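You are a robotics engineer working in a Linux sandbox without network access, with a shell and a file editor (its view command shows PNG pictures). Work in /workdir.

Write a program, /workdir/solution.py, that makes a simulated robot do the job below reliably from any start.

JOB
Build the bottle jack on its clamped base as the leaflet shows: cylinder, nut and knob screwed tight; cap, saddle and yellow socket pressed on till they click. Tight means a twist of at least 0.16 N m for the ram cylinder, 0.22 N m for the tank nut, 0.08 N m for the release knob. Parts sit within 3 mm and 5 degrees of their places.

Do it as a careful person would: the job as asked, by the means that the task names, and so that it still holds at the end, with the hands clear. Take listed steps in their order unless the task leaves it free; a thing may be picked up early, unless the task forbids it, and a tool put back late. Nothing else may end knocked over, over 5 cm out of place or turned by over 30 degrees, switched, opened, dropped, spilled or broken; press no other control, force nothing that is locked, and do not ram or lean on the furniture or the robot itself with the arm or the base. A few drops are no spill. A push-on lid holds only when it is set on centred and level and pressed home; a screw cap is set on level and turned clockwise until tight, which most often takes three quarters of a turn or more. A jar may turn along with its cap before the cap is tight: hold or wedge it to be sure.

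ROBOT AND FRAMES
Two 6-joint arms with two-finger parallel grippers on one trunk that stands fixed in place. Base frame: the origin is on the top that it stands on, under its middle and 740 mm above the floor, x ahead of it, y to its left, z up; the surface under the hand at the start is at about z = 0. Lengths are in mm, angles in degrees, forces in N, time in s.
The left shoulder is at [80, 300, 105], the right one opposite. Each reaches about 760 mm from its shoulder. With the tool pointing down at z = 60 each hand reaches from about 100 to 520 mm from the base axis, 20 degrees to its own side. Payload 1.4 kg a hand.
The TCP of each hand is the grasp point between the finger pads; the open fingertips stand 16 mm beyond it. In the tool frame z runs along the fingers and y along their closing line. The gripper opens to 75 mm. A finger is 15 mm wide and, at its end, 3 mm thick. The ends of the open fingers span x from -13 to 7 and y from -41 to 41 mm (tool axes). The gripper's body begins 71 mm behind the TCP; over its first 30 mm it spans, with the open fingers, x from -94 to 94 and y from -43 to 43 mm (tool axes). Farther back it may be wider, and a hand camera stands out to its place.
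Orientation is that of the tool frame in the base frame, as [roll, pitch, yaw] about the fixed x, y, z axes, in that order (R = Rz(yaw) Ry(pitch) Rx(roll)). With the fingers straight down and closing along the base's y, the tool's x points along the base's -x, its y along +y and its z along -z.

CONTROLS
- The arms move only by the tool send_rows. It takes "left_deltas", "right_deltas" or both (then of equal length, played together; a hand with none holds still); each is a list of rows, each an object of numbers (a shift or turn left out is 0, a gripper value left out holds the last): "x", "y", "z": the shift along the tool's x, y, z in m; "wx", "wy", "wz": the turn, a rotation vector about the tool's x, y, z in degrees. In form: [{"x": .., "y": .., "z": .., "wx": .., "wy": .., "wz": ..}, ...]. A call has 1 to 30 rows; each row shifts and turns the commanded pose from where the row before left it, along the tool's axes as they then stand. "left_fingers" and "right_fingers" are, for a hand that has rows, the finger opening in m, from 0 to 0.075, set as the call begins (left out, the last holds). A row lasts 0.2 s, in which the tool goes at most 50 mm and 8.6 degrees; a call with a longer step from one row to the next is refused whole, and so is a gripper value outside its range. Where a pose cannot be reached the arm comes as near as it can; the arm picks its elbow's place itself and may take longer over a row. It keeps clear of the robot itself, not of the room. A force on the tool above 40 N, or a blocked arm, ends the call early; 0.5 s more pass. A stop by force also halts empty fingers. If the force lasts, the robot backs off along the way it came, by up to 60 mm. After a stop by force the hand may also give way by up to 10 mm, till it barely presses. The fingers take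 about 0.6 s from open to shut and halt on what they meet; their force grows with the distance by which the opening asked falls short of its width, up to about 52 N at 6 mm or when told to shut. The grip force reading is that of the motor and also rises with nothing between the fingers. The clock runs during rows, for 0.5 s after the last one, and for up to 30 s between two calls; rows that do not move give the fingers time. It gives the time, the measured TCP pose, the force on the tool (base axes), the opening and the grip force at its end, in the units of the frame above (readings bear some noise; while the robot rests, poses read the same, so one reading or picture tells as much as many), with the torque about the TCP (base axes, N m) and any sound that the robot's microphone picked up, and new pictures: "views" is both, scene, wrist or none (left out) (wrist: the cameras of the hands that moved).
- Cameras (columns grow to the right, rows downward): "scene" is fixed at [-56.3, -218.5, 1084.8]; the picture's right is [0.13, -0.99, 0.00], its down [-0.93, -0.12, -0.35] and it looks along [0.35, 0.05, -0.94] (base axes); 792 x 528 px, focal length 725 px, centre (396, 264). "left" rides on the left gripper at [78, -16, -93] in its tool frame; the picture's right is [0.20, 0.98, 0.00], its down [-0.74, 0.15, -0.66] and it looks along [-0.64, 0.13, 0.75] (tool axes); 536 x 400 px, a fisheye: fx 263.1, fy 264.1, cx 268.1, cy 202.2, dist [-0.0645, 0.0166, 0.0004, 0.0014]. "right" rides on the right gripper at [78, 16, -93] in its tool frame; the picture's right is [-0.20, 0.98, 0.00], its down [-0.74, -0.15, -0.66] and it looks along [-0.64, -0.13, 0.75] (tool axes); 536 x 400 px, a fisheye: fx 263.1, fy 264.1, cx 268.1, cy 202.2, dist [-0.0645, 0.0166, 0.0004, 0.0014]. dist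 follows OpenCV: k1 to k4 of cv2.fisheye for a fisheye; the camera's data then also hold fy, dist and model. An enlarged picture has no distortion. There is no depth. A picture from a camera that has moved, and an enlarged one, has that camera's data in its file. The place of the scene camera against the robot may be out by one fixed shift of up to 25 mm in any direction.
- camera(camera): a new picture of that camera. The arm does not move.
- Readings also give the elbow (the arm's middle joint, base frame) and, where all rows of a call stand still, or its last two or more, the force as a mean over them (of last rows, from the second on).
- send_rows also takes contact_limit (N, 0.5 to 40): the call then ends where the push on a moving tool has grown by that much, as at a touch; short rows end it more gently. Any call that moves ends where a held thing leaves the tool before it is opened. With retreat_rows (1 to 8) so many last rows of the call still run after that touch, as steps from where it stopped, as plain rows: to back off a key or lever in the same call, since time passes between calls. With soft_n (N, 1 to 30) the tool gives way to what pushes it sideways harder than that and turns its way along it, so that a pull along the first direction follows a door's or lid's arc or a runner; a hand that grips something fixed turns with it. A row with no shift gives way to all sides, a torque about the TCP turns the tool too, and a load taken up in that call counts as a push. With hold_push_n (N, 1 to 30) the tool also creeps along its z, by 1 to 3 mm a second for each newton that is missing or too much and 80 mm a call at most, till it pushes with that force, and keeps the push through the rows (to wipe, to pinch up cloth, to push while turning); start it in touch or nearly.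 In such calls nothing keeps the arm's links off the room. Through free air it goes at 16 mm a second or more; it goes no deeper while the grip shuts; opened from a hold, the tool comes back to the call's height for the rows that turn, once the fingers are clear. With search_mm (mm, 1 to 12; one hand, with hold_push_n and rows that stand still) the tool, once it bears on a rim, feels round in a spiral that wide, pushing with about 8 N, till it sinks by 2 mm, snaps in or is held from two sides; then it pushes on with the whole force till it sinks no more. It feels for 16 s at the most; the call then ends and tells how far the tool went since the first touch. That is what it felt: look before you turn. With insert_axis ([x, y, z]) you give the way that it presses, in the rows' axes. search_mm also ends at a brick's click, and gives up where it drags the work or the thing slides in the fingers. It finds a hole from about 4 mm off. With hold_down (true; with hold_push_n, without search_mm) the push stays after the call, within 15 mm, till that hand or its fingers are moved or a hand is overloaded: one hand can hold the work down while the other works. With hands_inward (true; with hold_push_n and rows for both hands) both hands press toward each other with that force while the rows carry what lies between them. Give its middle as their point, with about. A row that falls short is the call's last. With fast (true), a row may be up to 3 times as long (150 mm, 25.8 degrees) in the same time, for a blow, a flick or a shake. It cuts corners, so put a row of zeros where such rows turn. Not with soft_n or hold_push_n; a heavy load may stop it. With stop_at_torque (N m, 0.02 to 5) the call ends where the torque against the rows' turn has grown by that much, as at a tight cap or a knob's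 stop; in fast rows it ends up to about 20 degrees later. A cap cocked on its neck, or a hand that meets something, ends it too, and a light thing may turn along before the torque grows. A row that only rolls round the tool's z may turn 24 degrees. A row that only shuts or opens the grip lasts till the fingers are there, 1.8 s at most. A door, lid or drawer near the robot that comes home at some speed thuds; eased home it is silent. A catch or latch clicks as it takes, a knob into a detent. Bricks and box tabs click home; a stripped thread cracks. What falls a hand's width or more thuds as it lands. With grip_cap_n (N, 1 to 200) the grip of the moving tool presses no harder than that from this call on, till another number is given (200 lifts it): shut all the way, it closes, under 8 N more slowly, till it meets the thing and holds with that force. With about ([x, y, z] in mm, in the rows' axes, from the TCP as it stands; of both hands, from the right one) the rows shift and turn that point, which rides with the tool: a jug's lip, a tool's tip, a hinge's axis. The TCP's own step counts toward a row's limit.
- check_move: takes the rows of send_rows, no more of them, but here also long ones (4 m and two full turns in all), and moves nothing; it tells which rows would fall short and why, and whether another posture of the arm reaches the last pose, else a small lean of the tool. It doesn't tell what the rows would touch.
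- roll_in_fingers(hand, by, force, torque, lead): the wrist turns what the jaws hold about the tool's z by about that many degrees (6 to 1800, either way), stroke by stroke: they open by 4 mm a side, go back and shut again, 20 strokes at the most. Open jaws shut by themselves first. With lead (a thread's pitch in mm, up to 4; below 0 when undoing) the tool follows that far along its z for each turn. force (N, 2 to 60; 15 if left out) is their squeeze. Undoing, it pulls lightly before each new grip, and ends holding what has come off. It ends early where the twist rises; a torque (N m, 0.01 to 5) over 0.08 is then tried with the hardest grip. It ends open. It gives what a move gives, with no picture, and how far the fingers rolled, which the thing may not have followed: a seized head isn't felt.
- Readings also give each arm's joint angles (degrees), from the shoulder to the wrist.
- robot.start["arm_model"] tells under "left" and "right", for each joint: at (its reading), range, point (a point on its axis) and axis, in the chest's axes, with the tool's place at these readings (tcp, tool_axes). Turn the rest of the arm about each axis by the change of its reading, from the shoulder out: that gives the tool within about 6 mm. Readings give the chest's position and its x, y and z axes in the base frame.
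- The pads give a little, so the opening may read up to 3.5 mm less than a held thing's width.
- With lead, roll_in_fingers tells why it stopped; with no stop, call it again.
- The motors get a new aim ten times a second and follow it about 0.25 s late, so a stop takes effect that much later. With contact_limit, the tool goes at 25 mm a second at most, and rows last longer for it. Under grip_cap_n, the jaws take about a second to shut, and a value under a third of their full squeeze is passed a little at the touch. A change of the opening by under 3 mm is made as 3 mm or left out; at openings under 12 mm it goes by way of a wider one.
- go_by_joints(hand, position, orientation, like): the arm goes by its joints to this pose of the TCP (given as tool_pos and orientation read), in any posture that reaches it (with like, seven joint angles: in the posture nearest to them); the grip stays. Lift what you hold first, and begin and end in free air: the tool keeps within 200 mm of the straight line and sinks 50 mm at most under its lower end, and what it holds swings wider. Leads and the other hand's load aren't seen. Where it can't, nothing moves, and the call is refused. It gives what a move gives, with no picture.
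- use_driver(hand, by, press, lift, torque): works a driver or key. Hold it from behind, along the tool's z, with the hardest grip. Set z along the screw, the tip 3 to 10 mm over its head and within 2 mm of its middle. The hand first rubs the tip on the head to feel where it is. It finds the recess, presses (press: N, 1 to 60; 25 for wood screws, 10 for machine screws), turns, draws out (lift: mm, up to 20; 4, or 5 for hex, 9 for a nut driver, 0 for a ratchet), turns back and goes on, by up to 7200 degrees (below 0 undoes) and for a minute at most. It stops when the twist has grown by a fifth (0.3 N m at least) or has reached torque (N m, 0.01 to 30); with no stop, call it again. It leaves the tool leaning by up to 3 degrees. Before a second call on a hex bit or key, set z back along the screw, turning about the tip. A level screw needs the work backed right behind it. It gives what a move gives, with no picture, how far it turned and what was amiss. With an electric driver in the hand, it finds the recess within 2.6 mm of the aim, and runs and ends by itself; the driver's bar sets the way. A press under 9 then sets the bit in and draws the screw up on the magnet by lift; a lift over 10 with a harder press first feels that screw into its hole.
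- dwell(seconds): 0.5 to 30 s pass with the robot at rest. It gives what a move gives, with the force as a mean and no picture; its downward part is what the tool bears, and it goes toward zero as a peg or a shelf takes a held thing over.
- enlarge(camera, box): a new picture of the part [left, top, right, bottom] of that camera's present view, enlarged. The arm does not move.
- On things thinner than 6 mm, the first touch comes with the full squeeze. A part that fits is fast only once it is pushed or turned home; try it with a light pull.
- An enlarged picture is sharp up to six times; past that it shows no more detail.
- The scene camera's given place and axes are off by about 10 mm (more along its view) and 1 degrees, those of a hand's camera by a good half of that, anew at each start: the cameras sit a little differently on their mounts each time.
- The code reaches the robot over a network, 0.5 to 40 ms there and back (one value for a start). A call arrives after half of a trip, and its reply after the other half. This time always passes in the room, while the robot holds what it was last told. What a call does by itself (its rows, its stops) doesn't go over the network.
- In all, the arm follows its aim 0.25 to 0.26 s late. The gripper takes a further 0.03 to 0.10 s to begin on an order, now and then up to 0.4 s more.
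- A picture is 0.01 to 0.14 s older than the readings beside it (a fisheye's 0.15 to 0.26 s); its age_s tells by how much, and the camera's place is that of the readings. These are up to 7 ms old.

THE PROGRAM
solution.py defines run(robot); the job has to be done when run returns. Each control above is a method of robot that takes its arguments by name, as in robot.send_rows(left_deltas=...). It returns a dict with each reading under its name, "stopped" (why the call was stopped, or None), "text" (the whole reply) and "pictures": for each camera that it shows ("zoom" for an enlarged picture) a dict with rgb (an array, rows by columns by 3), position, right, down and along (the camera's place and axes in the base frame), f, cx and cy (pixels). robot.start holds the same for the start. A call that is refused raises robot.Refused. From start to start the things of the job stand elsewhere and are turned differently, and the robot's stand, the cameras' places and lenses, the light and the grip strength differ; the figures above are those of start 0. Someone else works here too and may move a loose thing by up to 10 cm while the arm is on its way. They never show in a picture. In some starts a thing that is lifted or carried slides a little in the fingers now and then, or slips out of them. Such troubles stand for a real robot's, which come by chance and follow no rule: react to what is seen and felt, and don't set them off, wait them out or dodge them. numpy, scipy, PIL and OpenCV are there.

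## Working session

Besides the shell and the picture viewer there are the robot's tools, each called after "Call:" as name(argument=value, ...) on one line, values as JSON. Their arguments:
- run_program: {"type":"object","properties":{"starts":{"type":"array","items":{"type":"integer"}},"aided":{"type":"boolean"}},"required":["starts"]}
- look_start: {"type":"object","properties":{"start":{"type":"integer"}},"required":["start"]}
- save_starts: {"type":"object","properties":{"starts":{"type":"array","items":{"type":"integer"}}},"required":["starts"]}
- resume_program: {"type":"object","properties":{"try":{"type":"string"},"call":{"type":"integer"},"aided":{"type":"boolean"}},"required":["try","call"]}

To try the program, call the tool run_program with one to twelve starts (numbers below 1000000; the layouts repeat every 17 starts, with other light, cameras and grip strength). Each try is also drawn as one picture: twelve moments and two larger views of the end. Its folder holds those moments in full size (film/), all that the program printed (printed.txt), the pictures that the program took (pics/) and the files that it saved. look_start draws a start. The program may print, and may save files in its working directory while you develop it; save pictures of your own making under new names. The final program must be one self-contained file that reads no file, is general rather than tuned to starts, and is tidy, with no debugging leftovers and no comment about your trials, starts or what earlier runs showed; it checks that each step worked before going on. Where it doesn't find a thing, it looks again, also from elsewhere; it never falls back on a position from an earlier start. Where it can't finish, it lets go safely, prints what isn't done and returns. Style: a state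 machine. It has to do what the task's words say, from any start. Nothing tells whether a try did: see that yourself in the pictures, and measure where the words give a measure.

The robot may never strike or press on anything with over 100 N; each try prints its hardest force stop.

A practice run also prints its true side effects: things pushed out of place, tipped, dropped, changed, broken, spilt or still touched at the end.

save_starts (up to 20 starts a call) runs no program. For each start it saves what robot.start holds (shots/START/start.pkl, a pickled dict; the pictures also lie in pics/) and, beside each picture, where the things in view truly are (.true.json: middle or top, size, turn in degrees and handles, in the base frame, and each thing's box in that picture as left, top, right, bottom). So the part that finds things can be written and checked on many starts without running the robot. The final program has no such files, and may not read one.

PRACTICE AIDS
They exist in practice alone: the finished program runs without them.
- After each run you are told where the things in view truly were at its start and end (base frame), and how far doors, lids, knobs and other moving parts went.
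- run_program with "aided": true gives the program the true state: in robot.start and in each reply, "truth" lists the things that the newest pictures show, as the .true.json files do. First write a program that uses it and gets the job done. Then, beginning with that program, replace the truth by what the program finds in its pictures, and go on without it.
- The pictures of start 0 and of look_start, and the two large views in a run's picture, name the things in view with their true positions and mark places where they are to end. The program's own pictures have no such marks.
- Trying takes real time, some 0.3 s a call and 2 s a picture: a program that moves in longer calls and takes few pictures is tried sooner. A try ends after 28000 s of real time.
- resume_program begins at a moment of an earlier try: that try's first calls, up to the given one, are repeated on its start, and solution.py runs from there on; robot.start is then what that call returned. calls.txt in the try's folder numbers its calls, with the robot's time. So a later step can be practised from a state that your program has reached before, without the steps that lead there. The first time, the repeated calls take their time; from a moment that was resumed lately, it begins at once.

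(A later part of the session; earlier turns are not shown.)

```bash
cd /workdir; cat src/h_cell.py src/e_models.py
```

```text
# ---------------------------------------------------------------------------
# The work cell: robot, cameras and what is known of the things
# ---------------------------------------------------------------------------

WALL = Shape(Hull(box(-1500, 1500, 385, 600, 0, 1500).corners, [(0, 1), (2, 6)]))
LEAFLET_ROOM = Shape(prism([(90, 0), (600, 0), (600, 270), (235, 270)], -1500, 1500, frame=pose(R=Z_TO_X)))
PIXELS_PER_MM = 6.0
FREE_VIEW = unit((0, -0.36, 1))
FOOT_PLATES = Shape(*(box(x - 38, x + 38, y - 102, y + 102, 0, 3) for x, y, _ in ARM_FOOT.values()))
JACK_FRAME = np.array([(-75, -45, 0), (-75, -25, 25), (-45, 55, 0), (118, 55, 0), (148, -25, 25), (148, -45, 0),
                       (118, -65, 0), (-45, -65, 0), (92, 28, 90)])
KINDRED = ({"black", "steel", "white", "pale"}, {"tan", "pale"})


def resting(across, yaw=3.0):
    """How far a thing that rests on the table may be off."""
    return spreads(across, across, 0.3, 0.2, 0.2, yaw)


class Cell:
    def __init__(self, robot):
        self.robot, self.reply = robot, robot.start
        self.lenses = robot.start["pictures"]
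        mounts = {hand: inv(reading_pose(self.reply, hand)) @ camera_pose(self.lenses[hand]) for hand in HANDS}
        self.rig = Rig(dict(mounts, scene=camera_pose(self.lenses["scene"])))
        self.arms = {hand: Arm(self, hand) for hand in HANDS}
        self.things, self.built, self.heard = {}, [], []
        self.absent, self.scene_share = set(), 0.0
        self.chance = np.random.default_rng(0)

    def call(self, control, **arguments):
        try:
            self.reply = getattr(self.robot, control)(**arguments)
        except self.robot.Refused as why:
            raise Setback(f"the robot refused a move ({why})") from None
        for arm in self.arms.values():
            arm.note_reply()
        self.heard += re.findall(r"snap|click|pop|crack|thud", " ".join(re.findall(r"heard:.*", self.reply["text"])))
        trace(self, control, arguments)  # dev
        return self.reply

    def missing(self):
        """The things that are still to be looked for."""
        accounted = {*self.things, *self.absent, *(arm.held for arm in self.arms.values())}
        return [name for name in COLOURS if name not in accounted]

    def unknown_height(self):
        """The height up to which things may stand that have not been found."""
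        return max([0] + [SHAPES[name].high[2] for name in self.missing() if name not in self.obstacles()])

    def obstacles(self):
        """Shape, pose and extra berth of all that the arms must keep off."""
        known = {name: (SHAPES[name], T, 8 if name == "leaflet" else 0) for name, T in self.things.items()}
        if "jack" in self.things:
            known["wall"] = WALL, self.things["jack"], 0
            known.setdefault("leaflet", (LEAFLET_ROOM, self.things["jack"], 0))
        return known

    # -- pictures ------------------------------------------------------------

    def stance(self, camera):
        return self.arms[camera].stance() if camera in HANDS else None

    def pixels(self, camera, X):
        """Where points of the camera's frame lie in its plain picture."""
        lens = self.lenses[camera]
        xy = X[:, :2] / np.maximum(X[:, 2:], 1.0)
        if lens.get("model") == "fisheye":
            r = np.linalg.norm(xy, axis=1, keepdims=True) + 1e-9
            angle = np.arctan(r)
            xy = xy / r * angle * np.polyval(np.r_[lens["dist"][::-1], 1], angle ** 2)
        return xy * (lens["f"], lens.get("fy", lens["f"])) + (lens["cx"], lens["cy"])

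    def shoot(self, camera, points=None):
        """An enlarged picture that takes in these points of the base frame, or the camera's free view."""
        size = np.array(self.lenses[camera]["rgb"].shape[1::-1])
        sharpest = math.inf
        if points is not None:
            X = apply(inv(self.rig.camera(self.stance(camera))), points)
            uv, sharpest = np.clip(self.pixels(camera, X), 0, size), PIXELS_PER_MM * max(X[:, 2].mean(), 50)
            middle, half = (uv.min(0) + uv.max(0)) / 2, np.maximum(np.ptp(uv, axis=0) / 2, size[1] / 13)
            frame = np.r_[np.maximum(middle - half, 0), np.minimum(middle + half, size)]
        else:
            frame = np.tile(size, 2) * ((0.2, 0.08, 0.8, 0.62) if camera in HANDS else (0, 0, 1, 1))
        picture = Picture(self.robot.enlarge(camera=camera, box=[int(v) for v in frame])["pictures"]["zoom"], sharpest)
        picture.camera, picture.stance = camera, None
        picture.robot = np.vstack([MAST] + [link_spheres(hand, arm.q)[0, :12] if hand == camera else arm.body()
                                            for hand, arm in self.arms.items()])
        if camera in HANDS:
            arm = self.arms[camera]
            q = joints_for(camera, picture.told @ inv(self.rig.mounts[camera]))
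            picture.stance = Stance(camera, q, arm.play, arm.load)
        return picture

    def cover(self, picture, ignore=()):
        """A test for which points of a picture's frame lie behind the robot or known things."""
        to_camera = inv(self.rig.camera(picture.stance))
        covers = [(SHAPES[name], inv(to_camera @ T), -0.3) for name, T in self.things.items() if name not in ignore]
        spheres = picture.robot[:0] if "robot" in ignore else picture.robot
        if "robot" not in ignore:
            covers.append((FOOT_PLATES, inv(to_camera), 0))
        if picture.camera in HANDS and "robot" not in ignore:
            arm, mount = self.arms[picture.camera], self.rig.mount(picture.camera)
            covers.append((hand_shape(round(arm.value("gripper_width"))), mount, 0.5))
            if arm.held is not None and arm.held not in ignore:
                covers.append((SHAPES[arm.held], inv(arm.grip) @ mount, 0.6))
        centres, radii = apply(to_camera, spheres[:, :3]), spheres[:, 3]
        in_view = picture.contains(picture.project(centres), -2 * picture.f * (radii / np.maximum(centres[:, 2], 1))[:, None])
        centres, radii = centres[in_view], radii[in_view]

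        def hidden(X):
            along = np.clip(unit(X) @ centres.T, 0, None)
            hit = (((centres ** 2).sum(1) - along ** 2 < radii ** 2) & (along < np.linalg.norm(X, axis=1)[:, None])).any(1)
            for shape, back, margin in covers:
                Y, eye = apply(back, X), back[:3, 3]
                near = np.linalg.norm(np.cross(unit(Y - eye), shape.middle - eye), axis=1) < shape.radius + 2
                if near.any():
                    hit[near] |= shape.hides(Y[near], eye, margin)
            return hit

        return hidden

    def viewpoints(self, arm, target, distances, slants):
        """Tool poses, clear of everything, from which the hand's camera sees a point beside its fingers."""
        looks = np.array([rot(EZ * turn) @ rot(EY * (180 - slant)) @ rot(EZ * roll) @ swing(FREE_VIEW, EZ)
                          for slant in slants for turn in range(0, 360, 30) for roll in range(0, 360, 30)])
        T = np.tile(np.eye(4), (len(distances), len(looks), 1, 1))
        T[..., :3, :3] = looks
        T[..., :3, 3] = target - np.array(distances)[:, None, None] * (looks @ FREE_VIEW)
        T = T.reshape(-1, 4, 4) @ inv(self.rig.mount(arm.hand))
        T = T[arm.margin(T) > 4]
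        return T[arm.clearance(T, arm.spheres()) > 30] if len(T) else T

    def go_to_first(self, arm, poses):
        """Take a hand to the first of these poses that it has a clear way to."""
        if len(poses):
            arm.other().park()
        for T in poses[:5]:
            path = arm.route(T)
            if path is not None:
                arm.follow(path)
                return True
        return False

    def look_at(self, target, distances, slants, name=None, shun=()):
        """Bring a hand's camera to where it has a point in plain view, away from shunned places; gives the hand."""
        options = []
        for arm in self.arms.values():
            poses = self.viewpoints(arm, target, distances, slants)
            if not len(poses):
                continue
            eyes = (poses @ self.rig.mount(arm.hand))[:, :3, 3]
            costs = (np.abs(arm.joints(poses) - arm.q).max(1) / 200 + np.linalg.norm(eyes - target, axis=1) / 150
                     + abs(norm(target - ARM_FOOT[arm.hand]) - 350) / 150 - unit(eyes - target)[:, 2])
            spots = target + np.vstack([np.eye(3), -np.eye(3)[:2]]) * (0.6 * SHAPES[name].radius if name else 5)
            X, E = np.repeat(spots, len(eyes), 0), np.tile(eyes, (len(spots), 1))
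            for other, T in self.things.items():
                if other != name:
                    costs += SHAPES[other].hides(apply(inv(T), X), apply(inv(T), E), 0).reshape(len(spots), -1).sum(0)
            for place in shun:
                costs += 3 * ramp(unit(eyes - target) @ unit(place - target), 0.6, 1)
            options.append((costs.min(), arm, poses[np.argsort(costs)]))
        for _, arm, poses in sorted(options, key=lambda option: option[0]):
            if self.go_to_first(arm, poses):
                return arm.hand
        return "scene"

    def eye(self, camera):
        return self.rig.camera(self.stance(camera))[:3, 3]

    def fit(self, picture, name, T, cov):
        """An unrefined fit of a thing that should be at T."""
        eye = self.rig.camera(picture.stance)
        guess, doubt = self.rig.expect_thing(picture.stance, T)
        return self.fit_in_view(picture, name, guess, 2 * doubt + both(eye).T @ cov @ both(eye))

    def fit_in_view(self, picture, name, guess, cov):
        colour = COLOURS[name]
        unlike = [other for other, its in dict(COLOURS, robot="black").items()
                  if its != colour and "any" not in (its, colour) and not any({its, colour} <= kin for kin in KINDRED)]
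        return Fit(picture, SHAPES[name], guess, cov, self.cover(picture, [name]), colour, self.cover(picture, [name] + unlike))

    def place(self, fit):
        """A fitted pose in the base frame."""
        return self.rig.camera(fit.picture.stance) @ fit.T

    def sight(self, camera, name, T, cov):
        """A thing's pose as one camera sees it, given where it should be; None if it is not there."""
        shape = SHAPES[name]
        spare = 3 + 2.5 * np.sqrt(cov.diagonal()[:3])
        picture = self.shoot(camera, apply(T, shape.corners) + unit((shape.corners - shape.middle) @ T[:3, :3].T) * spare)
        fit = self.fit(picture, name, T, cov)
        turns = (0, -12, 12, -24, 24) if name == "nut" and cov[5, 5] > 100 else (0,)
        fit.search([fit.guess @ spin(turn) for turn in turns], 2 + len(turns))
        log("sight", camera, name, fit.score, fit.fill, fit.share, twist_between(T, self.place(fit)))  # dev
        keep(picture, name, fit)  # dev
        return self.place(fit) if fit.good() else None

    def sight_held(self, arm, slide, pivot):
        """Measure how a hand holds its part, which may have slid (mm) and pivoted (degrees) between the pads."""
        shape, mount = SHAPES[arm.held], self.rig.mount(arm.hand)
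        corners = shape.corners + unit(shape.corners - shape.middle) * (2 + 1.5 * slide)
        picture = self.shoot(arm.hand, apply(arm.tool() @ arm.grip, corners))
        lever = both(mount).T @ twist_columns(np.eye(3), 4 * EZ, arm.grip[:3, 3])
        cov = lever @ spreads(slide, 0.4, slide, 0.5, pivot, 0.5) @ lever.T
        variants = [inv(mount) @ pose(4 * EZ, rot(EY * a)) @ pose(-4 * EZ) @ arm.grip
                    for a in sorted(range(-3 * int(pivot / 1.2), 3 * int(pivot / 1.2) + 1, 3), key=abs)]
        fit = self.fit_in_view(picture, arm.held, variants[0], cov).search(variants)
        log("held", arm.held, fit.score, fit.fill, fit.share, twist_between(arm.tool() @ arm.grip, arm.tool() @ mount @ fit.T))  # dev
        keep(picture, arm.held + "_held", fit)  # dev
        if fit.good():
            arm.grip = mount @ fit.T
        return fit.good()

    # -- calibration ---------------------------------------------------------

    def sight_fingers(self, arm):
        """Measure where the hand's camera sits against its fingers."""
        opening = arm.value("gripper_width")
        picture = self.shoot(arm.hand, apply(arm.tool(), [(0, side * (opening / 2 + 22), z)
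                                                           for side in (1, -1) for z in (28, -25)]))
        guess, cov = self.rig.prior(self.rig.expect_fingers, picture.stance)
        nearer = unit(guess[:3, 3]) * min(6.0, math.sqrt(cov[2, 2]))
        fit = Fit(picture, hand_shape(opening), guess, cov).search([shifted(guess, nearer * k) for k in (0, -1, 1)], 5)
        log("fingers", arm.hand, opening, fit.score, twist_between(guess, fit.T))  # dev
        if fit.score > 0.55:
            self.rig.learn(self.rig.expect_fingers, picture.stance, fit)
        return fit.score > 0.55

    def sight_jack(self, camera):
        """Measure a camera's pose against the jack's base, and learn from it."""
        picture = self.shoot(camera, apply(self.rig.jack(), JACK_FRAME))
        guess, cov = self.rig.prior(self.rig.expect_jack, picture.stance)
        cov = cov + spreads(1, 1, 1, 0.2, 0.2, 0.2)
        sight = unit(guess[:3, 3])
        depth, roll = math.sqrt(sight @ cov[:3, :3] @ sight), math.sqrt(sight @ cov[3:, 3:] @ sight)
        variants = [twisted(guess, np.r_[sight * a, sight * b]) for a in ((0, -12, 12) if depth > 6 else (0,))
                    for b in ((0, -3.5, 3.5, -7, 7) if roll > 2 else (0,))]
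        fit = Fit(picture, SHAPES["jack"], guess, cov, self.cover(picture, ["jack"])).search(variants)
        good = fit.score > 0.5 and fit.share > 0.25
        log("jack", camera, fit.score, fit.share, twist_between(guess, fit.T))  # dev
        keep(picture, "jack", fit)  # dev
        self.scene_share += good * fit.share * (camera == "scene")
        return self.learn_from(fit) if good else None

    def learn_from(self, fit):
        """Add a fit of the jack to the calibration; what is known of the things moves along with the jack."""
        before = self.rig.jack()
        self.rig.learn(self.rig.expect_jack, fit.picture.stance, fit)
        self.things = {name: self.rig.jack() @ inv(before) @ T for name, T in dict(self.things, jack=before).items()}
        return self.place(fit)

    def calibrate(self, arm):
        """Look at the fingers, then at the jack from the postures that tell most about the arm's errors."""
        def news(T):
            _, J, scatter = self.rig.expect_jack(Stance(arm.hand, arm.joints(T)))
            return np.linalg.slogdet(J @ self.rig.cov @ J.T + 3 * scatter)[1] - np.linalg.slogdet(scatter)[1]

        openings, sightings = [25, 75], 0
        for _ in range(12):
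            poses = self.viewpoints(arm, apply(self.rig.jack(), (36, 0, 20)), (280, 350, 430, 520), (15, 32, 48, 60))
            poses = sorted(self.chance.permutation(poses)[:12], key=news, reverse=True)
            if not self.go_to_first(arm, poses):
                continue
            if openings and arm.jaws(openings[0]) and self.sight_fingers(arm):
                openings.pop(0)
            sightings += self.sight_jack(arm.hand) is not None
            if self.scene_share < 0.8:
                self.sight_jack("scene")
            if sightings >= 5 and not openings:
                break
        return sightings >= 2


# ---------------------------------------------------------------------------
# The things of the job. A part's origin is the middle of its foot, z is its
# axis. The jack's origin is on the table under the ram, x toward the pump.
# ---------------------------------------------------------------------------

Z_TO_X = np.array([[0, 0, 1.0], [1, 0, 0], [0, 1, 0]])
Z_TO_Y = rot(EX * -90)


def jack_shape():
    arc = 5.73 * np.array([(math.cos(a), math.sin(a)) for a in np.linspace(0, math.pi, 7)])
    solids = [
        prism(rounded(-41.6, 113.6, -57.6, 49.6, 13.5), 2.3, 16.6, smooth=True),
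        Hull(prism(rounded(-40, 112, -56, 48, 12), 10, 18).corners),
        Round(18.2, 26.6, 24.25, bore=16.43),
        Round(18.2, 33.75, 9.8, bore=4.12, at=(50, -40)),
        Round(18.2, 23.9, 10, at=(50, 34)),
        Round(23.9, 30.65, 5.71, at=(50, 34)),
        Round(30.65, 32, 5.71, 4.34, at=(50, 34)),
        Round(18.2, 59.7, 10.94, bore=6.06, at=(92, -2)),
        prism(np.vstack([arc + (0, 78.35), (0, 23.8) - arc]), -2.8, 2.8, smooth=True, frame=pose((92, 28, 0), Z_TO_X)),
    ]
    for x, heel in ((-52, -67), (124, 139)):
        solids += [prism(hexagon(12.93, (x, -34), 30), 25.25, 30.4), box(x - 19.3, x + 19.3, -43.3, -24.6, 18.2, 25),
                   Hull(box(heel - 4, heel + 4, -43, -25, 0, 18).corners)]
    return Shape(*solids)


@functools.lru_cache(maxsize=32)
def hand_shape(opening):
    """The fingers and the gripper's body in the tool frame."""
    solids = [Hull(box(-94, 5, -43, 43, -83, -60).corners), Hull(box(-73, -15, -29, 29, -200, -83).corners)]
    knee = [(6, 0.57, -11.75), (-30.4, 0.59, -11.75), (6, 7.7, -11.75), (-30.4, 7.7, -11.75)]
    tip = [(5.7, 0, 16), (-5.8, 0, 16), (5.7, 2.9, 16), (-5.8, 2.9, 16)]
    root = [(6.2, 0, -40), (-64, 0, -40), (6.2, 19.26, -40), (-64, 19.26, -40)]
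    heel = [(x, y, z) for x in (6, -93) for y in (0, 24) for z in (-50, -65)]
    for side in (1, -1):
        for corners, lines in ((knee + tip, [(1, 5), (2, 6), (3, 7), (4, 5), (4, 6), (6, 7)]),
                               (knee + root, [(2, 6)]), (root + heel, [])):
            solids.append(Hull((np.array(corners) + (0, opening / 2, 0)) * (1, side, 1), lines))
    return Shape(*solids)


def mouth(r, z, at):
    """The rim of a hole in a top face."""
    return Round(z - 0.01, z, r, at=at)


SHAPES = {
    "jack": jack_shape(),
    "knob": Shape(Round(0.5, 11.5, 3.97), Round(11.5, 14.55, 7.05), Round(14.55, 22.25, 4.5),
                  Round(22.25, 32, 11.85), Round(32, 33, 11.85, 11.05), plain=3),
    "cap": Shape(Round(0, 7.8, 9, bore=6), Round(7.8, 13.46, 9), Round(13.46, 15, 9, 7.5)),
    "seal": Shape(Round(0.2, 3.25, 29, bore=24.9)),
    "cylinder": Shape(Round(0, 7.6, 16, bore=12.47), Round(7.6, 102.2, 16, bore=12.47),
                      Round(102.2, 111.2, 16, bore=12.47), Round(111.2, 112, 16, 15.5, bore=12.47)),
    "ram": Shape(Round(0, 1.2, 10.9, 12), Round(1.2, 132.8, 12), Round(132.8, 134, 12, 10.9),
                 Round(134, 140.8, 6.95), Round(140.8, 142, 6.95, 5.75)),
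    "tank": Shape(Round(0.15, 99.85, 28, bore=24.92)),
    "nut": Shape(Round(0.3, 9.6, 28, bore=16.4), prism(hexagon(43.5), 9.6, 22.7, bore=12.87)),
    "saddle": Shape(Round(0, 7.85, 15, bore=7.3), Round(7.85, 15, 15)),
    "plunger": Shape(Round(0, 1.5, 4.5, 5.95), Round(1.5, 58.5, 5.95), Round(58.5, 60, 5.95, 4.5)),
    "socket": Shape(Round(-32, 32, 9.55, bore=7.5, frame=pose((0, 0, 22.3), Z_TO_Y)), box(-9.1, -6.4, -14, 31.9, 0, 9.9),
                    box(6.4, 9.1, -14, 31.9, 0, 9.9), box(-9.1, 9.1, -14, 31.9, 9.9, 13.1)),
    "rack": Shape(box(-32, 32, -93, 93, 0, 26), mouth(7, 26, (0, -65)), mouth(13, 26, (0, -7)), mouth(16.8, 26, (0, 59))),
    "rest": Shape(box(-40, 40, -36, 36, 0, 4), box(-40, 40, -16, -8, 4, 12), box(-40, 40, 8, 16, 4, 12)),
    "stand": Shape(box(-45, 45, -32, 32, 0, 6), box(-45, -5, -32, 32, 6, 22), box(14, 38, -32, 32, 6, 12),
                   mouth(4.4, 22, (-25, 0))),
    "leaflet": Shape(Hull([(-210, -94, 6), (210, -94, 6), (210, 56, 264), (-210, 56, 264), (-210, 100, 0), (210, 100, 0),
                           (-210, -94, 0), (210, -94, 0)], [(0, 1), (1, 2), (2, 3), (3, 0)])),
}
COLOURS = {"jack": "red", "leaflet": "any", "rack": "tan", "rest": "pale", "stand": "tan", "ram": "steel",
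           "plunger": "steel", "seal": "white", "tank": "red", "socket": "yellow", "nut": "black",
           "cylinder": "steel", "saddle": "black", "cap": "black", "knob": "tan"}
TILTS = {"knob": (68, 180), "cap": (90, 180), "cylinder": (90,), "ram": (90,), "tank": (90,), "nut": (180,),
         "saddle": (90, 180), "plunger": (90,), "socket": (90, -90)}
EITHER_WAY = ("seal", "tank", "plunger")
HOLDERS = {"ram": ("rack", (0, -7, 6)), "plunger": ("rack", (0, -65, 6)), "seal": ("rest", (0, 0, 12))}


def laid(name, tilt, turn):
    """A thing's pose on the table, with its middle over the origin."""
    shape, R = SHAPES[name], rot(EZ * turn) @ rot(EY * tilt)
    low = (shape.rows[shape.rows[:, 6] == 0, :3] @ R[2]).min() if tilt else 0.0
    return pose(-R @ shape.middle * (1, 1, 0) - low * EZ, R)


@functools.lru_cache(maxsize=None)
def rest_poses(name):
    """The ways in which a thing can stand or lie on the table; the upright ones first."""
    alike = {"jack": 360, "stand": 360, "socket": 360, "rack": 360, "rest": 180, "nut": 60}.get(name, 1)
    return [laid(name, tilt, turn) for tilt in (0, *TILTS.get(name, ()))
            for turn in range(0, 360 if tilt % 180 else alike, 12)]
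```

```bash
cd /workdir; cat src/h_find.py
```

```text
# ---------------------------------------------------------------------------
# Finding things: by colour and silhouette first, then by their edges
# ---------------------------------------------------------------------------

def in_reach(points):
    points = np.atleast_2d(points)
    return (cdist(points[:, :2], [foot[:2] for foot in ARM_FOOT.values()]).min(1) < 760) & (points[:, 0] > -120)


def around(middle, radius):
    return middle + radius * unit(list(itertools.product((-1, 0, 1), repeat=3)))


def on_level(eye, toward, height):
    """Where the sight line from an eye toward a point comes down to a height."""
    return eye + (toward - eye) * (height - eye[2]) / min(toward[2] - eye[2], -1e-6)


def levelled(name, T, eye):
    """The nearest pose, along the sight line, in which a thing can rest on the table or on its holder."""
    ways = [laid(name, tilt, 0) for tilt in (0, *TILTS.get(name, ()))] + ([pose(HOLDERS[name][1])] if name in HOLDERS else [])
    U = min(ways, key=lambda U: angle_between(T[2, :3], U[2, :3]) + abs(T[2, 3] - U[2, 3]) / 100)
    return pose(on_level(eye, T[:3, 3], U[2, 3]), swing(T[:3, :3] @ U[2, :3], EZ) @ T[:3, :3])


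def is_level(name, T):
    off = twist_between(T, levelled(name, T, T[:3, 3] + FAR * EZ))
    return abs(off[2]) < 4 and norm(off[3:]) < 3


def differ(name, A, B):
    """Whether two poses of a thing can be told apart."""
    middle = SHAPES[name].middle
    turn = norm(twist_between(A, B)[3:]) if name == "socket" else angle_between(A[:3, 2], B[:3, 2])
    return norm(apply(A, middle) - apply(B, middle)) > 5 or 15 < turn < (165 if name in EITHER_WAY else 360)


TABLE_GRID = np.array([(x, y, 10.0) for x in range(-100, 830, 40) for y in range(-1040, 1041, 40)])
TABLE_GRID = TABLE_GRID[in_reach(TABLE_GRID)]


class Finder:
    def __init__(self, cell):
        self.cell = cell
        self.empty_holders = collections.Counter()
        self.hints, self.last_seen = {}, {}

    def uncovered(self, picture):
        """The pixels that show neither the robot nor a known thing."""
        uv = np.stack(np.meshgrid(*[np.arange(2, n, 4) for n in picture.size]), -1)
        covered = self.cell.cover(picture)(FAR * picture.ray(uv).reshape(-1, 3)).reshape(uv.shape[:2])
        return cv2.resize(cv2.dilate(covered.astype(np.uint8), np.ones((3, 3))), tuple(picture.size)) == 0

    def seeds(self, picture, name, free):
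        """The middles of patches on the table that have a thing's colour and about its size."""
        shape, eye = SHAPES[name], self.cell.rig.camera(picture.stance)
        mask, middles = (picture.colours[COLOURS[name]] > 0.5) & free, []
        for u, v, w, h, area in cv2.connectedComponentsWithStats(mask.astype(np.uint8))[2][1:]:
            if area < 16 or picture.colours["green"][max(v - 4, 0):v + h + 4, max(u - 4, 0):u + w + 4].mean() < 0.1:
                continue
            middle = on_level(eye[:3, 3], apply(eye, picture.ray((u + w / 2, v + h / 2))), shape.middle[2])
            extent = picture.f * shape.radius / max(apply(inv(eye), middle)[2], 30)
            if in_reach(middle)[0] and 0.4 < math.hypot(w, h) / extent < 5 and area > 0.07 * extent ** 2:
                middles.append(middle)
        return middles[:12]

    def silhouettes(self, picture, name, middle, doubt):
        """The poses of a thing near a point, each with how well its silhouette fits; the best first."""
        cell, shape = self.cell, SHAPES[name]
        eye = cell.rig.camera(picture.stance)
        poses = [shifted(T, on_level(eye[:3, 3], middle, apply(T, shape.middle)[2]) * (1, 1, 0)) for T in rest_poses(name)]
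        fit = cell.fit(picture, name, poses[0], resting(doubt, 0.2))
        return [(score, levelled(name, eye @ T, eye[:3, 3])) for score, T in fit.colour_starts([inv(eye) @ T for T in poses])]

    def examine(self, camera, name, middle, doubt):
        """An enlarged picture, and fits of the ways in which a thing may rest near a point; the best first."""
        cell, shape, fits = self.cell, SHAPES[name], []
        picture = cell.shoot(camera, around(middle, 1.1 * shape.radius + 2 * doubt))
        starts, tried, eye = self.silhouettes(picture, name, middle, doubt), [], cell.rig.camera(picture.stance)
        starts = [T for score, T in starts if score > max(starts[0][0] - 0.2, 0.25)]
        if starts[4:]:
            by_edges = cell.fit(picture, name, starts[0], resting(2, 0.2)).edge_starts([inv(eye) @ T for T in starts], 2)
            starts[1:1] = [eye @ T for T in by_edges]
        for T in starts:
            if len(tried) < 5 and all(norm(twist_between(T, U)[3:]) > 20 for U in tried):
                tried.append(T)
                fits.append(cell.fit(picture, name, T, resting(2 + shape.radius / 15, 8)).search(count=1))
        fits.sort(key=lambda fit: -fit.merit() - 0.06 * (cell.place(fit)[2, 2] > 0.9))
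        for fit in fits[:1]:  # dev
            log("examine", camera, name, cell.place(fit)[:3, 3], [(round(f.score, 2), round(f.fill, 2), round(f.share, 2), round(angle_between(cell.place(f)[:3, 2], EZ))) for f in fits])  # dev
            keep(picture, name + "_x", fit)  # dev
        return picture, fits

    @staticmethod
    def convincing(name, fit):
        needed = {"jack": 1.0, "ram": 0.95, "plunger": 0.95, "cylinder": 1.0}.get(name, 1.15)
        return fit.good() and fit.share > (0.8 if name in PARTS else 0.5) and fit.score + fit.fill > needed

    def scan(self, picture, names):
        """Put on record those of these things that a picture shows."""
        cell, free = self.cell, self.uncovered(picture)
        for name in names:
            if name == "leaflet":
                self.find_leaflet(picture, free)
            elif not self.find_on_holder(picture, name) and (name not in HOLDERS or self.empty_holders[name] > 1):
                self.find_on_table(picture, name, free)
            if name in cell.things:
                log("found", name, cell.things[name][:3, 3], heading(cell.things[name][:3, 0]))  # dev
                free = self.uncovered(picture)

    def find_leaflet(self, picture, free):
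        """Try the leaflet's rim at every place between jack and wall; no table may show within it."""
        cell, shape, jack, options = self.cell, SHAPES["leaflet"], self.cell.rig.jack(), []
        view, rim = inv(cell.rig.camera(picture.stance)) @ jack, shape.rows[::7]
        places = np.array([(x, y, 0) for x in range(-520, 521, 8) for y in range(140, 340, 8)])
        shrink = int(np.clip(6 * picture.f / norm(apply(view, (0, 240, 130))), 2, 8))
        maps, table = picture.direction_maps(shrink), picture.colours["green"] * free
        for turn in range(-15, 16, 3):
            X, inner = (apply(view, apply(spin(turn), points) + places[:, None])
                        for points in (rim[:, :3], 0.9 * rim[:, :3] + 0.1 * rim[:, :3].mean(0)))
            seen = picture.contains(picture.project(X), 9)
            uv, within = (np.clip(picture.project(Y), 0, picture.size - 10).astype(int) for Y in (X, inner))
            seen &= free[uv[..., 1], uv[..., 0]]
            support = maps[picture.map_cells(uv, picture.edge_normals(X, rim[:, 3:6] @ (view @ spin(turn))[:3, :3].T), shrink)]
            scores = (seen * (support - 0.04 - 0.5 * table[within[..., 1], within[..., 0]])).mean(1)
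            options.append((scores.max(), jack @ pose(places[scores.argmax()]) @ spin(turn)))
        fits = [cell.fit(picture, "leaflet", T, resting(8, 2)).refine((8, 6, 4, 2.5, 1.5, 1))
                for _, T in sorted(options, key=lambda option: -option[0])[:4]]
        best = max(fits, key=lambda fit: fit.score * fit.share)
        log("leaflet", best.score, best.share, max(o[0] for o in options), cell.place(best)[:3, 3])  # dev
        keep(picture, "leaflet", best)  # dev
        if best.score > 0.55 and best.share > 0.5:
            T = cell.place(best)
            cell.things["leaflet"] = pose(on_level(cell.eye(picture.camera), T[:3, 3], 0)) @ spin(heading(T[:3, 0]))

    def find_on_holder(self, picture, name):
        cell, (holder, place) = self.cell, HOLDERS.get(name, (None, None))
        if holder not in cell.things:
            return False
        T = cell.things[holder] @ pose(place)
        fit = cell.fit(picture, name, T, resting(3))
        fit.samples(fit.guess)
        if fit.share < 0.5:
            return False
        seen = cell.sight(picture.camera, name, T, resting(3))
        if seen is None:
            self.empty_holders[name] += 1
        else:
            cell.things[name] = pose(on_level(cell.eye(picture.camera), seen[:3, 3], T[2, 3]), T[:3, :3])
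        return seen is not None

    def find_on_table(self, picture, name, free):
        cell, shape = self.cell, SHAPES[name]
        options = [self.silhouettes(picture, name, seed, shape.radius / 3)[0] for seed in self.seeds(picture, name, free)]
        least = 0.4 if COLOURS[name] == "steel" else 0.5
        for score, T in sorted(options, key=lambda option: -option[0])[:2]:
            if score < least:
                break
            _, fits = self.examine(picture.camera, name, apply(T, shape.middle), 2 + shape.radius / 10)
            if not fits or not in_reach(cell.place(fits[0])[:3, 3])[0]:
                continue
            T, worth = levelled(name, cell.place(fits[0]), cell.eye(picture.camera)), fits[0].score + fits[0].fill
            if not self.convincing(name, fits[0]):
                if worth > self.hints.get(name, [0.78])[0] and name in PARTS:
                    self.hints[name] = worth, T
            else:
                cell.things[name] = T
                if name == "jack":
                    cell.rig.x[:3] = cell.rig.mean[:3] = T[0, 3], T[1, 3], heading(T[:3, 0])
                    cell.learn_from(fits[0])
                return True
        return False

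    def sought(self):
        """What to look for; nothing else can be placed before the jack."""
        return self.cell.missing() if "jack" in self.cell.things else ["jack"]

    def search(self, centre, span, looks):
        """Look around a point, with the scene camera and then from place to place, till what is sought is found."""
        cell, eyes, self.hints = self.cell, [], {}
        wanted = 1 / (1 + (np.linalg.norm(TABLE_GRID - centre, axis=1) / span) ** 4)
        for k in range(looks):
            for shape, T, _ in cell.obstacles().values():
                if shape in (SHAPES["leaflet"], WALL):
                    wanted *= ~shape.hides(apply(inv(T), TABLE_GRID), apply(inv(T), 100 * EZ), 25)
            target = TABLE_GRID[((cdist(TABLE_GRID, TABLE_GRID) < 170) @ wanted * (wanted > 0)).argmax()]
            if k == 0:
                picture = cell.shoot("scene", around(centre, 1.8 * span) * (1, 1, 0.25))
            else:
                camera = cell.look_at(target, (380, 470, 560), (12, 30, 45), shun=eyes[-3:])
                picture = cell.shoot(camera, None if camera in HANDS else around(target, 220))
                eyes.append(cell.eye(camera))
            keep_wide(cell, picture)  # dev
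            self.recheck(picture)
            names = self.sought()
            self.empty_holders.update(names * (k > 3))
            self.scan(picture, names)
            X = apply(inv(cell.rig.camera(picture.stance)), TABLE_GRID)
            seen = picture.contains(picture.project(X), 25) & ~cell.cover(picture)(X)
            wanted *= 1 - 0.9 * seen * ramp(picture.f / np.maximum(X[:, 2], 1), 0.3, 0.6)
            wanted *= 1 - 0.5 * (k > 0) * (np.linalg.norm(TABLE_GRID - target, axis=1) < 120)
            for name in [name for name in self.hints if name not in cell.things and k > 1]:
                cell.things[name] = self.hints.pop(name)[1]
                self.locate(name)
            if all(name in cell.things for name in names):
                return True
        return False

    def strike(self, name):
        """Take a thing off the record, so that it is sought anew."""
        if name in self.cell.things:
            self.last_seen[name] = self.cell.things.pop(name)

    def recheck(self, picture):
        """Strike the loose things that a picture shows to be gone."""
        cell = self.cell
        for name in [name for name in cell.things if name not in ("jack", "leaflet", *HOLDERS, *cell.built)]:
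            fit = cell.fit(picture, name, cell.things[name], resting(5))
            fit.samples(fit.guess)
            if fit.share > 0.9 and fit.extent > 6 and fit.in_sight() > 0.9 and fit.colour_starts([fit.guess])[0][0] < 0.2:
                log("gone", name)  # dev
                for gone in [name] + [part for part in HOLDERS if HOLDERS[part][0] == name and part not in cell.built]:
                    self.strike(gone)

    def judge(self, name, T, pictures):
        """How well a pose explains several pictures, and that pose refined on them."""
        cell, merits = self.cell, []
        level = is_level(name, T)
        for picture in pictures * (1 if level else 2):
            fit = cell.fit(picture, name, T, resting(2.5, 5) if level else spreads(2, 2, 2, 4, 4, 4)).search(count=1)
            merits.append(fit.merit() if fit.share > 0.15 else 0.5)
            if fit.good():
                T = levelled(name, cell.place(fit), cell.rig.camera(picture.stance)[:3, 3]) if level else cell.place(fit)
        handicap = 0.0 if level and T[2, 2] > 0.99 else 0.05 if level else 0.1
        return np.mean(merits[-len(pictures):]) - handicap, T

    def leaning_poses(self, name, pictures, middles):
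        """Poses of any tilt that fit a thing's silhouettes, at the point where its sight lines meet."""
        cell, shape = self.cell, SHAPES[name]
        eyes = [cell.rig.camera(picture.stance) for picture in pictures]
        across = [np.eye(3) - np.outer(*[unit(middle - eye[:3, 3])] * 2) * 0.999 for eye, middle in zip(eyes, middles)]
        middle = np.linalg.solve(sum(across), sum(A @ m for A, m in zip(across, middles)))
        turns = [rot(EZ * turn) @ rot(EY * tilt) @ rot(EZ * roll) for tilt in range(0, 91 if name in EITHER_WAY else 181, 18)
                 for turn in np.linspace(0, 360, 1 + int(19 * math.sin(math.radians(tilt))), endpoint=False)
                 for roll in {"socket": range(0, 360, 30), "nut": (0, 20, 40)}.get(name, (0,))]
        poses = [pose(middle - R @ shape.heart, R) for R in turns]
        scores = np.zeros(len(poses))
        for picture, eye in zip(pictures, eyes):
            fit = cell.fit(picture, name, poses[0], resting(1))
            scores += [fit.colour_starts([inv(eye) @ T])[0][0] for T in poses]
        return [poses[k] for k in np.argsort(-scores)[:10]]

    def locate(self, name):
        """Settle a thing's pose on close views from different sides; False if it is not there."""
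        cell, shape = self.cell, SHAPES[name]
        ranked, pictures, middles, eyes = [(0, cell.things[name])], [], [], []
        for k in range(4):
            middle = apply(ranked[0][1], shape.middle)
            camera = cell.look_at(middle, np.array([170, 230, 300, 400]) + shape.radius, (32, 45, 57), name, eyes)
            if camera == "scene" and any(picture.camera == camera for picture in pictures):
                break
            picture, fits = self.examine(camera, name, middle, 13)
            pictures.append(picture)
            eyes.append(cell.eye(camera))
            middles.append(apply(cell.place(fits[0]), shape.heart) if fits else middle)
            poses = [T for _, T in ranked[:5]] + [cell.place(fit) for fit in fits]
            ranked = sorted((self.judge(name, T, pictures) for T in poses), key=lambda r: -r[0])
            if k > 0 and fits and ranked[0][0] < (0.75 if name in HOLDERS else 1.0):
                ranked += [self.judge(name, T, pictures) for T in self.leaning_poses(name, pictures[-2:], middles[-2:])]
                ranked.sort(key=lambda r: -r[0])
            ranked = [r for i, r in enumerate(ranked) if all(differ(name, r[1], T) for _, T in ranked[:i])]
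            log("locate", name, camera, [(round(float(m), 2), T[:3, 3].round().tolist(), round(angle_between(T[:3, 2], EZ))) for m, T in ranked[:4]])  # dev
            keep(picture, name + "_loc", cell.fit(picture, name, ranked[0][1], resting(1)))  # dev
            lead = ranked[0][0] - (ranked[1][0] if ranked[1:] else 0)
            if k > 0 and (ranked[0][0] < 0.35 or ranked[0][0] > 0.6 and lead > 0.045):
                break
        self.strike(name)
        if ranked[0][0] > 0.55:
            cell.things[name] = ranked[0][1]
        return name in cell.things
```

```bash
cd /workdir; cat src/i_plan.py
```

```text
# ---------------------------------------------------------------------------
# The parts, in the leaflet's order, and how to get each to its seat
# ---------------------------------------------------------------------------

@dataclasses.dataclass(frozen=True)
class Part:
    seat: tuple          # its foot in the jack's frame, when home
    width: float         # across the grip
    band: tuple          # the heights between which it can be gripped
    heights: tuple       # where to grip it
    squeeze: float       # N
    mass: float          # kg
    clear: float         # it is free of the jack this far over the seat,
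    fine: float          # the close fit begins here,
    stop: float = 0.0    # and here it meets its thread or its catch
    onto: str = "jack"   # the thing that centres it
    clicks: bool = False
    pitch: float = 0.0
    torque: float = 0.0  # N m that count as tight
    lean: float = 20.0   # the favoured lean of the tool
    yaws: int = 24       # like grips around its axis


PARTS = {
    "knob": Part((50, -40, 22), 23.7, (22.5, 32), (27,), 35, 0.04, 12, 12, 7.5, pitch=1.25, torque=0.08, lean=10),
    "cap": Part((50, 34, 24), 18, (1, 13.4), (8, 10.5), 35, 0.01, 8, 8, 1.5, clicks=True, lean=10),
    "seal": Part((0, 0, 18), 58, (0, 3.4), (1.8,), 14, 0.01, 9, 9, lean=0),
    "cylinder": Part((0, 0, 18), 32, (10, 101), (70, 85), 45, 0.25, 9, 8.6, 4.5, pitch=1.5, torque=0.16),
    "ram": Part((0, 0, 18), 24, (2, 132.5), (125, 75), 50, 0.42, 112, 112, onto="cylinder", lean=30),
    "tank": Part((0, 0, 22), 56, (5, 99), (65, 80), 35, 0.25, 139, 4.6, lean=30),
    "nut": Part((0, 0, 122), 44, (10.5, 22.5), (17.5, 19), 35, 0.15, 39, 20.5, 4.5, "ram", pitch=1.5, torque=0.22, yaws=6),
    "saddle": Part((0, 0, 152), 30, (0.5, 15), (8,), 50, 0.07, 8, 8, 1.5, "ram", clicks=True),
    "plunger": Part((92, -2, 24), 12, (39, 58), (50,), 35, 0.05, 36, 36),
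    "socket": Part((92, 5, 74), 19, (22.3, 22.3), (22.3,), 50, 0.05, 10, 10, 6.5, clicks=True, lean=10, yaws=1),
}
FINGERS_DOWN = np.diag([-1.0, 1.0, -1.0])
HOVER = 14.0
IMPOSSIBLE = -1000.0
Grasps = collections.namedtuple("Grasps", "poses worth widths ways")


def jaw_opening(name, width, gap=5.0):
    return min(75.0, width + 2 * gap + 6 * (name == "nut"))


def grip_lines(name):
    """For each side from which a part can be gripped: its frame, the width there, what the pads touch, and a handicap."""
    part = PARTS[name]
    if name != "socket":
        return [(np.eye(4), part.width, np.outer(np.linspace(*part.band, 80), EZ), 0)]
    tube, mouth = np.linspace((0, -31, 22.3), (0, 31, 22.3), 80), np.linspace((-9, 0, 22.3), (9, 0, 22.3), 80)
    return ([(pose((0, y, 0)) @ spin(yaw), part.width, tube, 0) for y in (2, 10) for yaw in (90, -90)]
            + [(spin(yaw) @ pose(-4 * EX), 64, mouth, 1) for yaw in (0, 180)])


@functools.lru_cache(maxsize=None)
def grasps(name):
    """Tool poses in the part's frame, the worth and width of each, and its three ways out (shifts in the tool's axes)."""
    part, shape, found = PARTS[name], SHAPES[name], []
    depths = (9.5, 13.5) if name == "seal" else (0,) if name in ("cylinder", "tank") else (0, 4, 8, 10.5)
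    for frame, width, contact, handicap in grip_lines(name):
        length = norm(contact[-1] - contact[0])
        hand, shut = hand_spheres(width + 6), np.vstack([hand_spheres(0), hand_spheres(width / 2)])
        for lean, height, depth in itertools.product(range(-170, 181, 10), part.heights, depths):
            G = frame @ pose(height * EZ, rot(EY * -lean) @ FINGERS_DOWN) @ pose(-depth * EZ)
            x, _, z = apply(inv(G), contact).T
            pad = length * np.mean((z < 16) & (z > -14) & (x < 6) & (x > 0.886 * z - 20))
            if (shape.distance(apply(G, hand[:, :3]), 45) - hand[:, 3] < 2 + 2 * (hand[:, 2] < -60)).any():
                continue
            ways = []
            for way in WAYS_OUT:
                reaches = np.arange(10, 125, 5)
                gaps = (shape.distance(apply(G, shut[:, :3] + reaches[:, None, None] * way), 55) - shut[:, 3]).min(1)
                hits = (shape.distance(apply(G, hand[:, :3] + reaches[:, None, None] * way), 45) - hand[:, 3]).min() < 0
                ways.append(way * reaches[np.argmax(gaps > 12)] if gaps.max() > 12 and not hits else np.full(3, np.nan))
            worth = 3 * min(pad / min(length, 18), 1) - 3 - abs(lean - part.lean) / 40 - depth / 30 - 2 * (depth > 12)
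            found.append((G, worth - handicap, width, ways))
    return Grasps(*(np.array(column) for column in zip(*found)))


def raised(T, height):
    T = np.array(T)
    T[..., 2, 3] += height
    return T


def backed_off(T, way):
    T = np.array(T)
    T[..., :3, 3] += (T[..., :3, :3] @ way[..., None])[..., 0]
    return T


class Site:
    """A pose of a part, and how well each grasp of each hand can take or leave it there."""

    def __init__(self, cell, name, T, lift, seat=False, taken=False):
        self.cell, self.name, self.T, self.lift, self.seat, self.taken = cell, name, T, lift, seat, taken
        self.screwing = seat and PARTS[name].pitch > 0
        yaws = 24 if self.screwing else PARTS[name].yaws
        self.turns = np.array([spin(360 * k / yaws) for k in range(yaws)])
        G, _, _, ways = grasps(name)
        self.tools = tools = T @ self.turns @ G[:, None]
        self.merit, self.checked = np.full((2, *tools.shape[:2], 3), IMPOSSIBLE), False
        for merit, arm in zip(self.merit, cell.arms.values()):
            g, k = np.nonzero(tools[..., 2, 2] < -0.15)
            reach = arm.margin(tools[g, k]) > 2
            g, k = g[reach], k[reach]
            margin = np.min([arm.margin(raised(tools[g, k], height)) for height in (0, lift)], 0)
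            overhang = np.linalg.norm(tools[g, k, :2, 3] - apply(T, SHAPES[name].middle)[:2], axis=1)
            strain = np.abs(arm.joints(tools[g, k])[:, 4:]) @ (1 / 150, 1 / 300) + np.maximum(overhang * PARTS[name].mass - 5, 0)
            for w in range(3):
                least = np.minimum(margin, arm.margin(backed_off(tools[g, k], ways[g, w])) + 1)
                merit[g, k, w] = np.where(least > 2, np.minimum(least - 8, 0) / 5 - strain - 0.4 * w, IMPOSSIBLE)
        self.sum_up()

    def room(self, arm, tools, pending):
        """The clearance of the pending grasps, with the jaws open and shut."""
        gaps, widths = np.full(pending.shape, -1.0), grasps(self.name).widths
        for width in set(widths):
            these, shut = pending & (widths == width)[:, None], hand_spheres(width)
            if these.any():
                spheres = np.vstack([hand_spheres(jaw_opening(self.name, width, 4)), shut[shut[:, 2] > -5]])
                gaps[these] = arm.clearance(tools[these], spheres, [self.name], False)
        return gaps

    def check_room(self):
        """Take into account what stands around."""
        lowest = 2 + 6 * self.seat if self.name == "seal" else -3 * (self.seat and PARTS[self.name].clicks)
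        for merit, arm in zip(self.merit, self.cell.arms.values()):
            room = self.room(arm, raised(self.tools, lowest), merit.max(2) > IMPOSSIBLE)
            room = np.minimum(room, self.room(arm, raised(self.tools, self.lift), room > 0))
            pending = room > 0
            for w in range(3):
                gaps = np.where(pending & (merit[..., w] > IMPOSSIBLE), room, -1)
                for share in (0.45, 1):
                    tools = backed_off(self.tools, share * grasps(self.name).ways[:, None, w])
                    gaps = np.minimum(gaps, self.room(arm, tools, gaps > 0))
                merit[..., w] = np.where(gaps > 0, merit[..., w] - 6 / (np.abs(gaps) + 1.5), IMPOSSIBLE)
                pending &= gaps < np.minimum(room, 6)
        self.checked = True
        self.sum_up()

    def sum_up(self):
        self.total = self.merit.max(3)
        if self.screwing:
            free = np.cumprod([np.roll(self.total > -4, k, axis=2) for k in range(1, 9)], 0)
            self.sweep = 15 * free.sum(0)
            self.total = np.where(self.sweep >= 60, self.total + (self.sweep - 120) / 40, IMPOSSIBLE)
            if self.taken:
                self.total[..., np.arange(24) % (24 // PARTS[self.name].yaws) > 0] = IMPOSSIBLE
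        self.worth = self.total.max(2)

    def hold(self, hand, g):
        """The best way for a hand to use a grasp here."""
        G, _, widths, ways = grasps(self.name)
        k = self.total[hand, g].argmax()
        return Hold(self.cell.arms[HANDS[hand]], self.T, self.turns[k] @ G[g], widths[g],
                    ways[g, self.merit[hand, g, k].argmax()], self.lift, self.sweep[hand, g, k] if self.screwing else 0)


@dataclasses.dataclass
class Hold:
    arm: Arm
    part: np.ndarray    # the part's pose
    grasp: np.ndarray   # the tool in the part's frame
    width: float
    way: np.ndarray     # the way out of it
    lift: float
    sweep: float        # degrees that the tool can turn clockwise from here

    def tool(self):
        return self.part @ self.grasp


def best_chain(sites):
    """The best chain of legs from the first site to the last, each leg a pair of holds; and its worth."""
    grasp_worth = grasps(sites[0].name).worth
    while True:
        worth = np.array([site.worth + grasp_worth / 2 for site in sites]).reshape(len(sites), -1)
        legs = np.array([(worth + row).max(1) for row in worth]) - 3
        chains, totals = [[0, k] for k in range(len(sites))], legs[0]
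        for _ in range(2):
            longer = totals[:, None] + legs
            chains = [chains[via] + [k] if longer[via, k] > totals[k] else chains[k]
                      for k, via in enumerate(longer.argmax(0))]
            totals = np.maximum(totals, longer.max(0))
        chain = chains[-1]
        if totals[-1] < IMPOSSIBLE / 2:
            return [], IMPOSSIBLE
        unchecked = [sites[k] for k in chain if not sites[k].checked]
        if not unchecked:
            choices = [divmod(int((worth[a] + worth[b]).argmax()), len(grasp_worth)) for a, b in zip(chain, chain[1:])]
            return [(sites[a].hold(*c), sites[b].hold(*c)) for a, b, c in zip(chain, chain[1:], choices)], totals[-1] + 3
        unchecked[0].check_room()


def free_places(cell, name, count):
    """Poses on the table, among the things but well clear of them, in which a part can be put down."""
    feet = np.array(list(ARM_FOOT.values()))
    planes = ConvexHull(np.vstack([feet] + [T[:3, 3] for T in cell.things.values()])[:, :2]).equations
    spots = TABLE_GRID[(TABLE_GRID[:, :2] @ planes[:, :2].T + planes[:, 2]).max(1) < 0]
    gaps = np.min([sphere_gaps(spots, 0, MAST), FOOT_PLATES.distance(spots, 200)]
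                  + [shape.distance(apply(inv(T), spots), 200) for other, (shape, T, _) in cell.obstacles().items()
                     if other != name], 0)
    hands = (np.abs(cdist(spots, feet) - 365) < 155).sum(1)
    merit = np.minimum(gaps - SHAPES[name].radius - 55, 0) / 10 + (0, 4, 4.4) @ np.eye(3)[:, hands] + cell.chance.random(len(spots))
    tilts = [tilt for tilt in (0, *TILTS.get(name, ())) if tilt < 180 and (name, tilt) != ("knob", 0)]
    return [shifted(laid(name, tilts[k % len(tilts) * (k % 3 > 0)], cell.chance.uniform(0, 360)), spot * (1, 1, 0))
            for k, spot in enumerate(spots[np.argsort(-merit)[:count]])]


def plan_legs(cell, name):
    """The legs that bring a part to its seat; by way of the table if no one grip serves at both ends."""
    part, T = PARTS[name], cell.things[name]
    seat = Site(cell, name, cell.rig.jack() @ pose(part.seat), part.clear + HOVER, seat=True)
    off = (inv(seat.T) @ T)[:3, 3]
    lift = 28 if name in ("ram", "plunger") else 15
    if norm(off[:2]) < 5 and off[2] < part.clear:
        lift = seat.lift - off[2]
        if part.pitch and off[2] < part.stop + 1:
            return best_chain([Site(cell, name, T, 0, seat=True, taken=True)] * 2)[0]
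    flip = pose(2 * SHAPES[name].middle, rot(EY * 180))
    sources = [Site(cell, name, U, lift) for U in [T] + [T @ flip] * (name in EITHER_WAY and tilt_of(T) > 45)]
    spares = []
    for _ in range(4):
        legs, worth = max((best_chain([source, *spares, seat]) for source in sources), key=lambda plan: plan[1])
        log("PLAN", name, worth, [(a.arm.hand, round(angle_between(a.grasp[:3, 2], -EZ)), a.grasp[2, 3].round(), b.part[:3, 3].round().tolist(), b.sweep) for a, b in legs])  # dev
        if worth > (IMPOSSIBLE if spares else -7):
            break
        spares += [Site(cell, name, U, 15) for U in free_places(cell, name, 15)]
    return legs


def plan_aside(cell, arm):
    """A hold in which the part that a hand has can be put on the table, whatever its grip."""
    name, grasp = arm.held, inv(arm.grip)
    places = np.array([T @ spin(turn) if name != "socket" else twisted(T, np.r_[np.zeros(5), turn])
                       for T in free_places(cell, name, 30) for turn in range(0, 360, 15)])
    margins = np.minimum(arm.margin(places @ grasp), arm.margin(raised(places @ grasp, 20)))
    places, margins = places[margins > 2], margins[margins > 2]
    if not len(places):
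        raise Setback(f"there is no place for the {name}")
    gaps = arm.clearance(places @ grasp, hand_spheres(jaw_opening(name, arm.width)))
    best = (np.minimum(gaps, 0) + np.minimum(gaps, 10) / 10 + np.minimum(margins, 10) / 10 + 2 * places[:, 2, 2]).argmax()
    return Hold(arm, raised(places[best], max(-gaps[best], 0)), grasp, arm.width, np.zeros(3), 20, 0)
```

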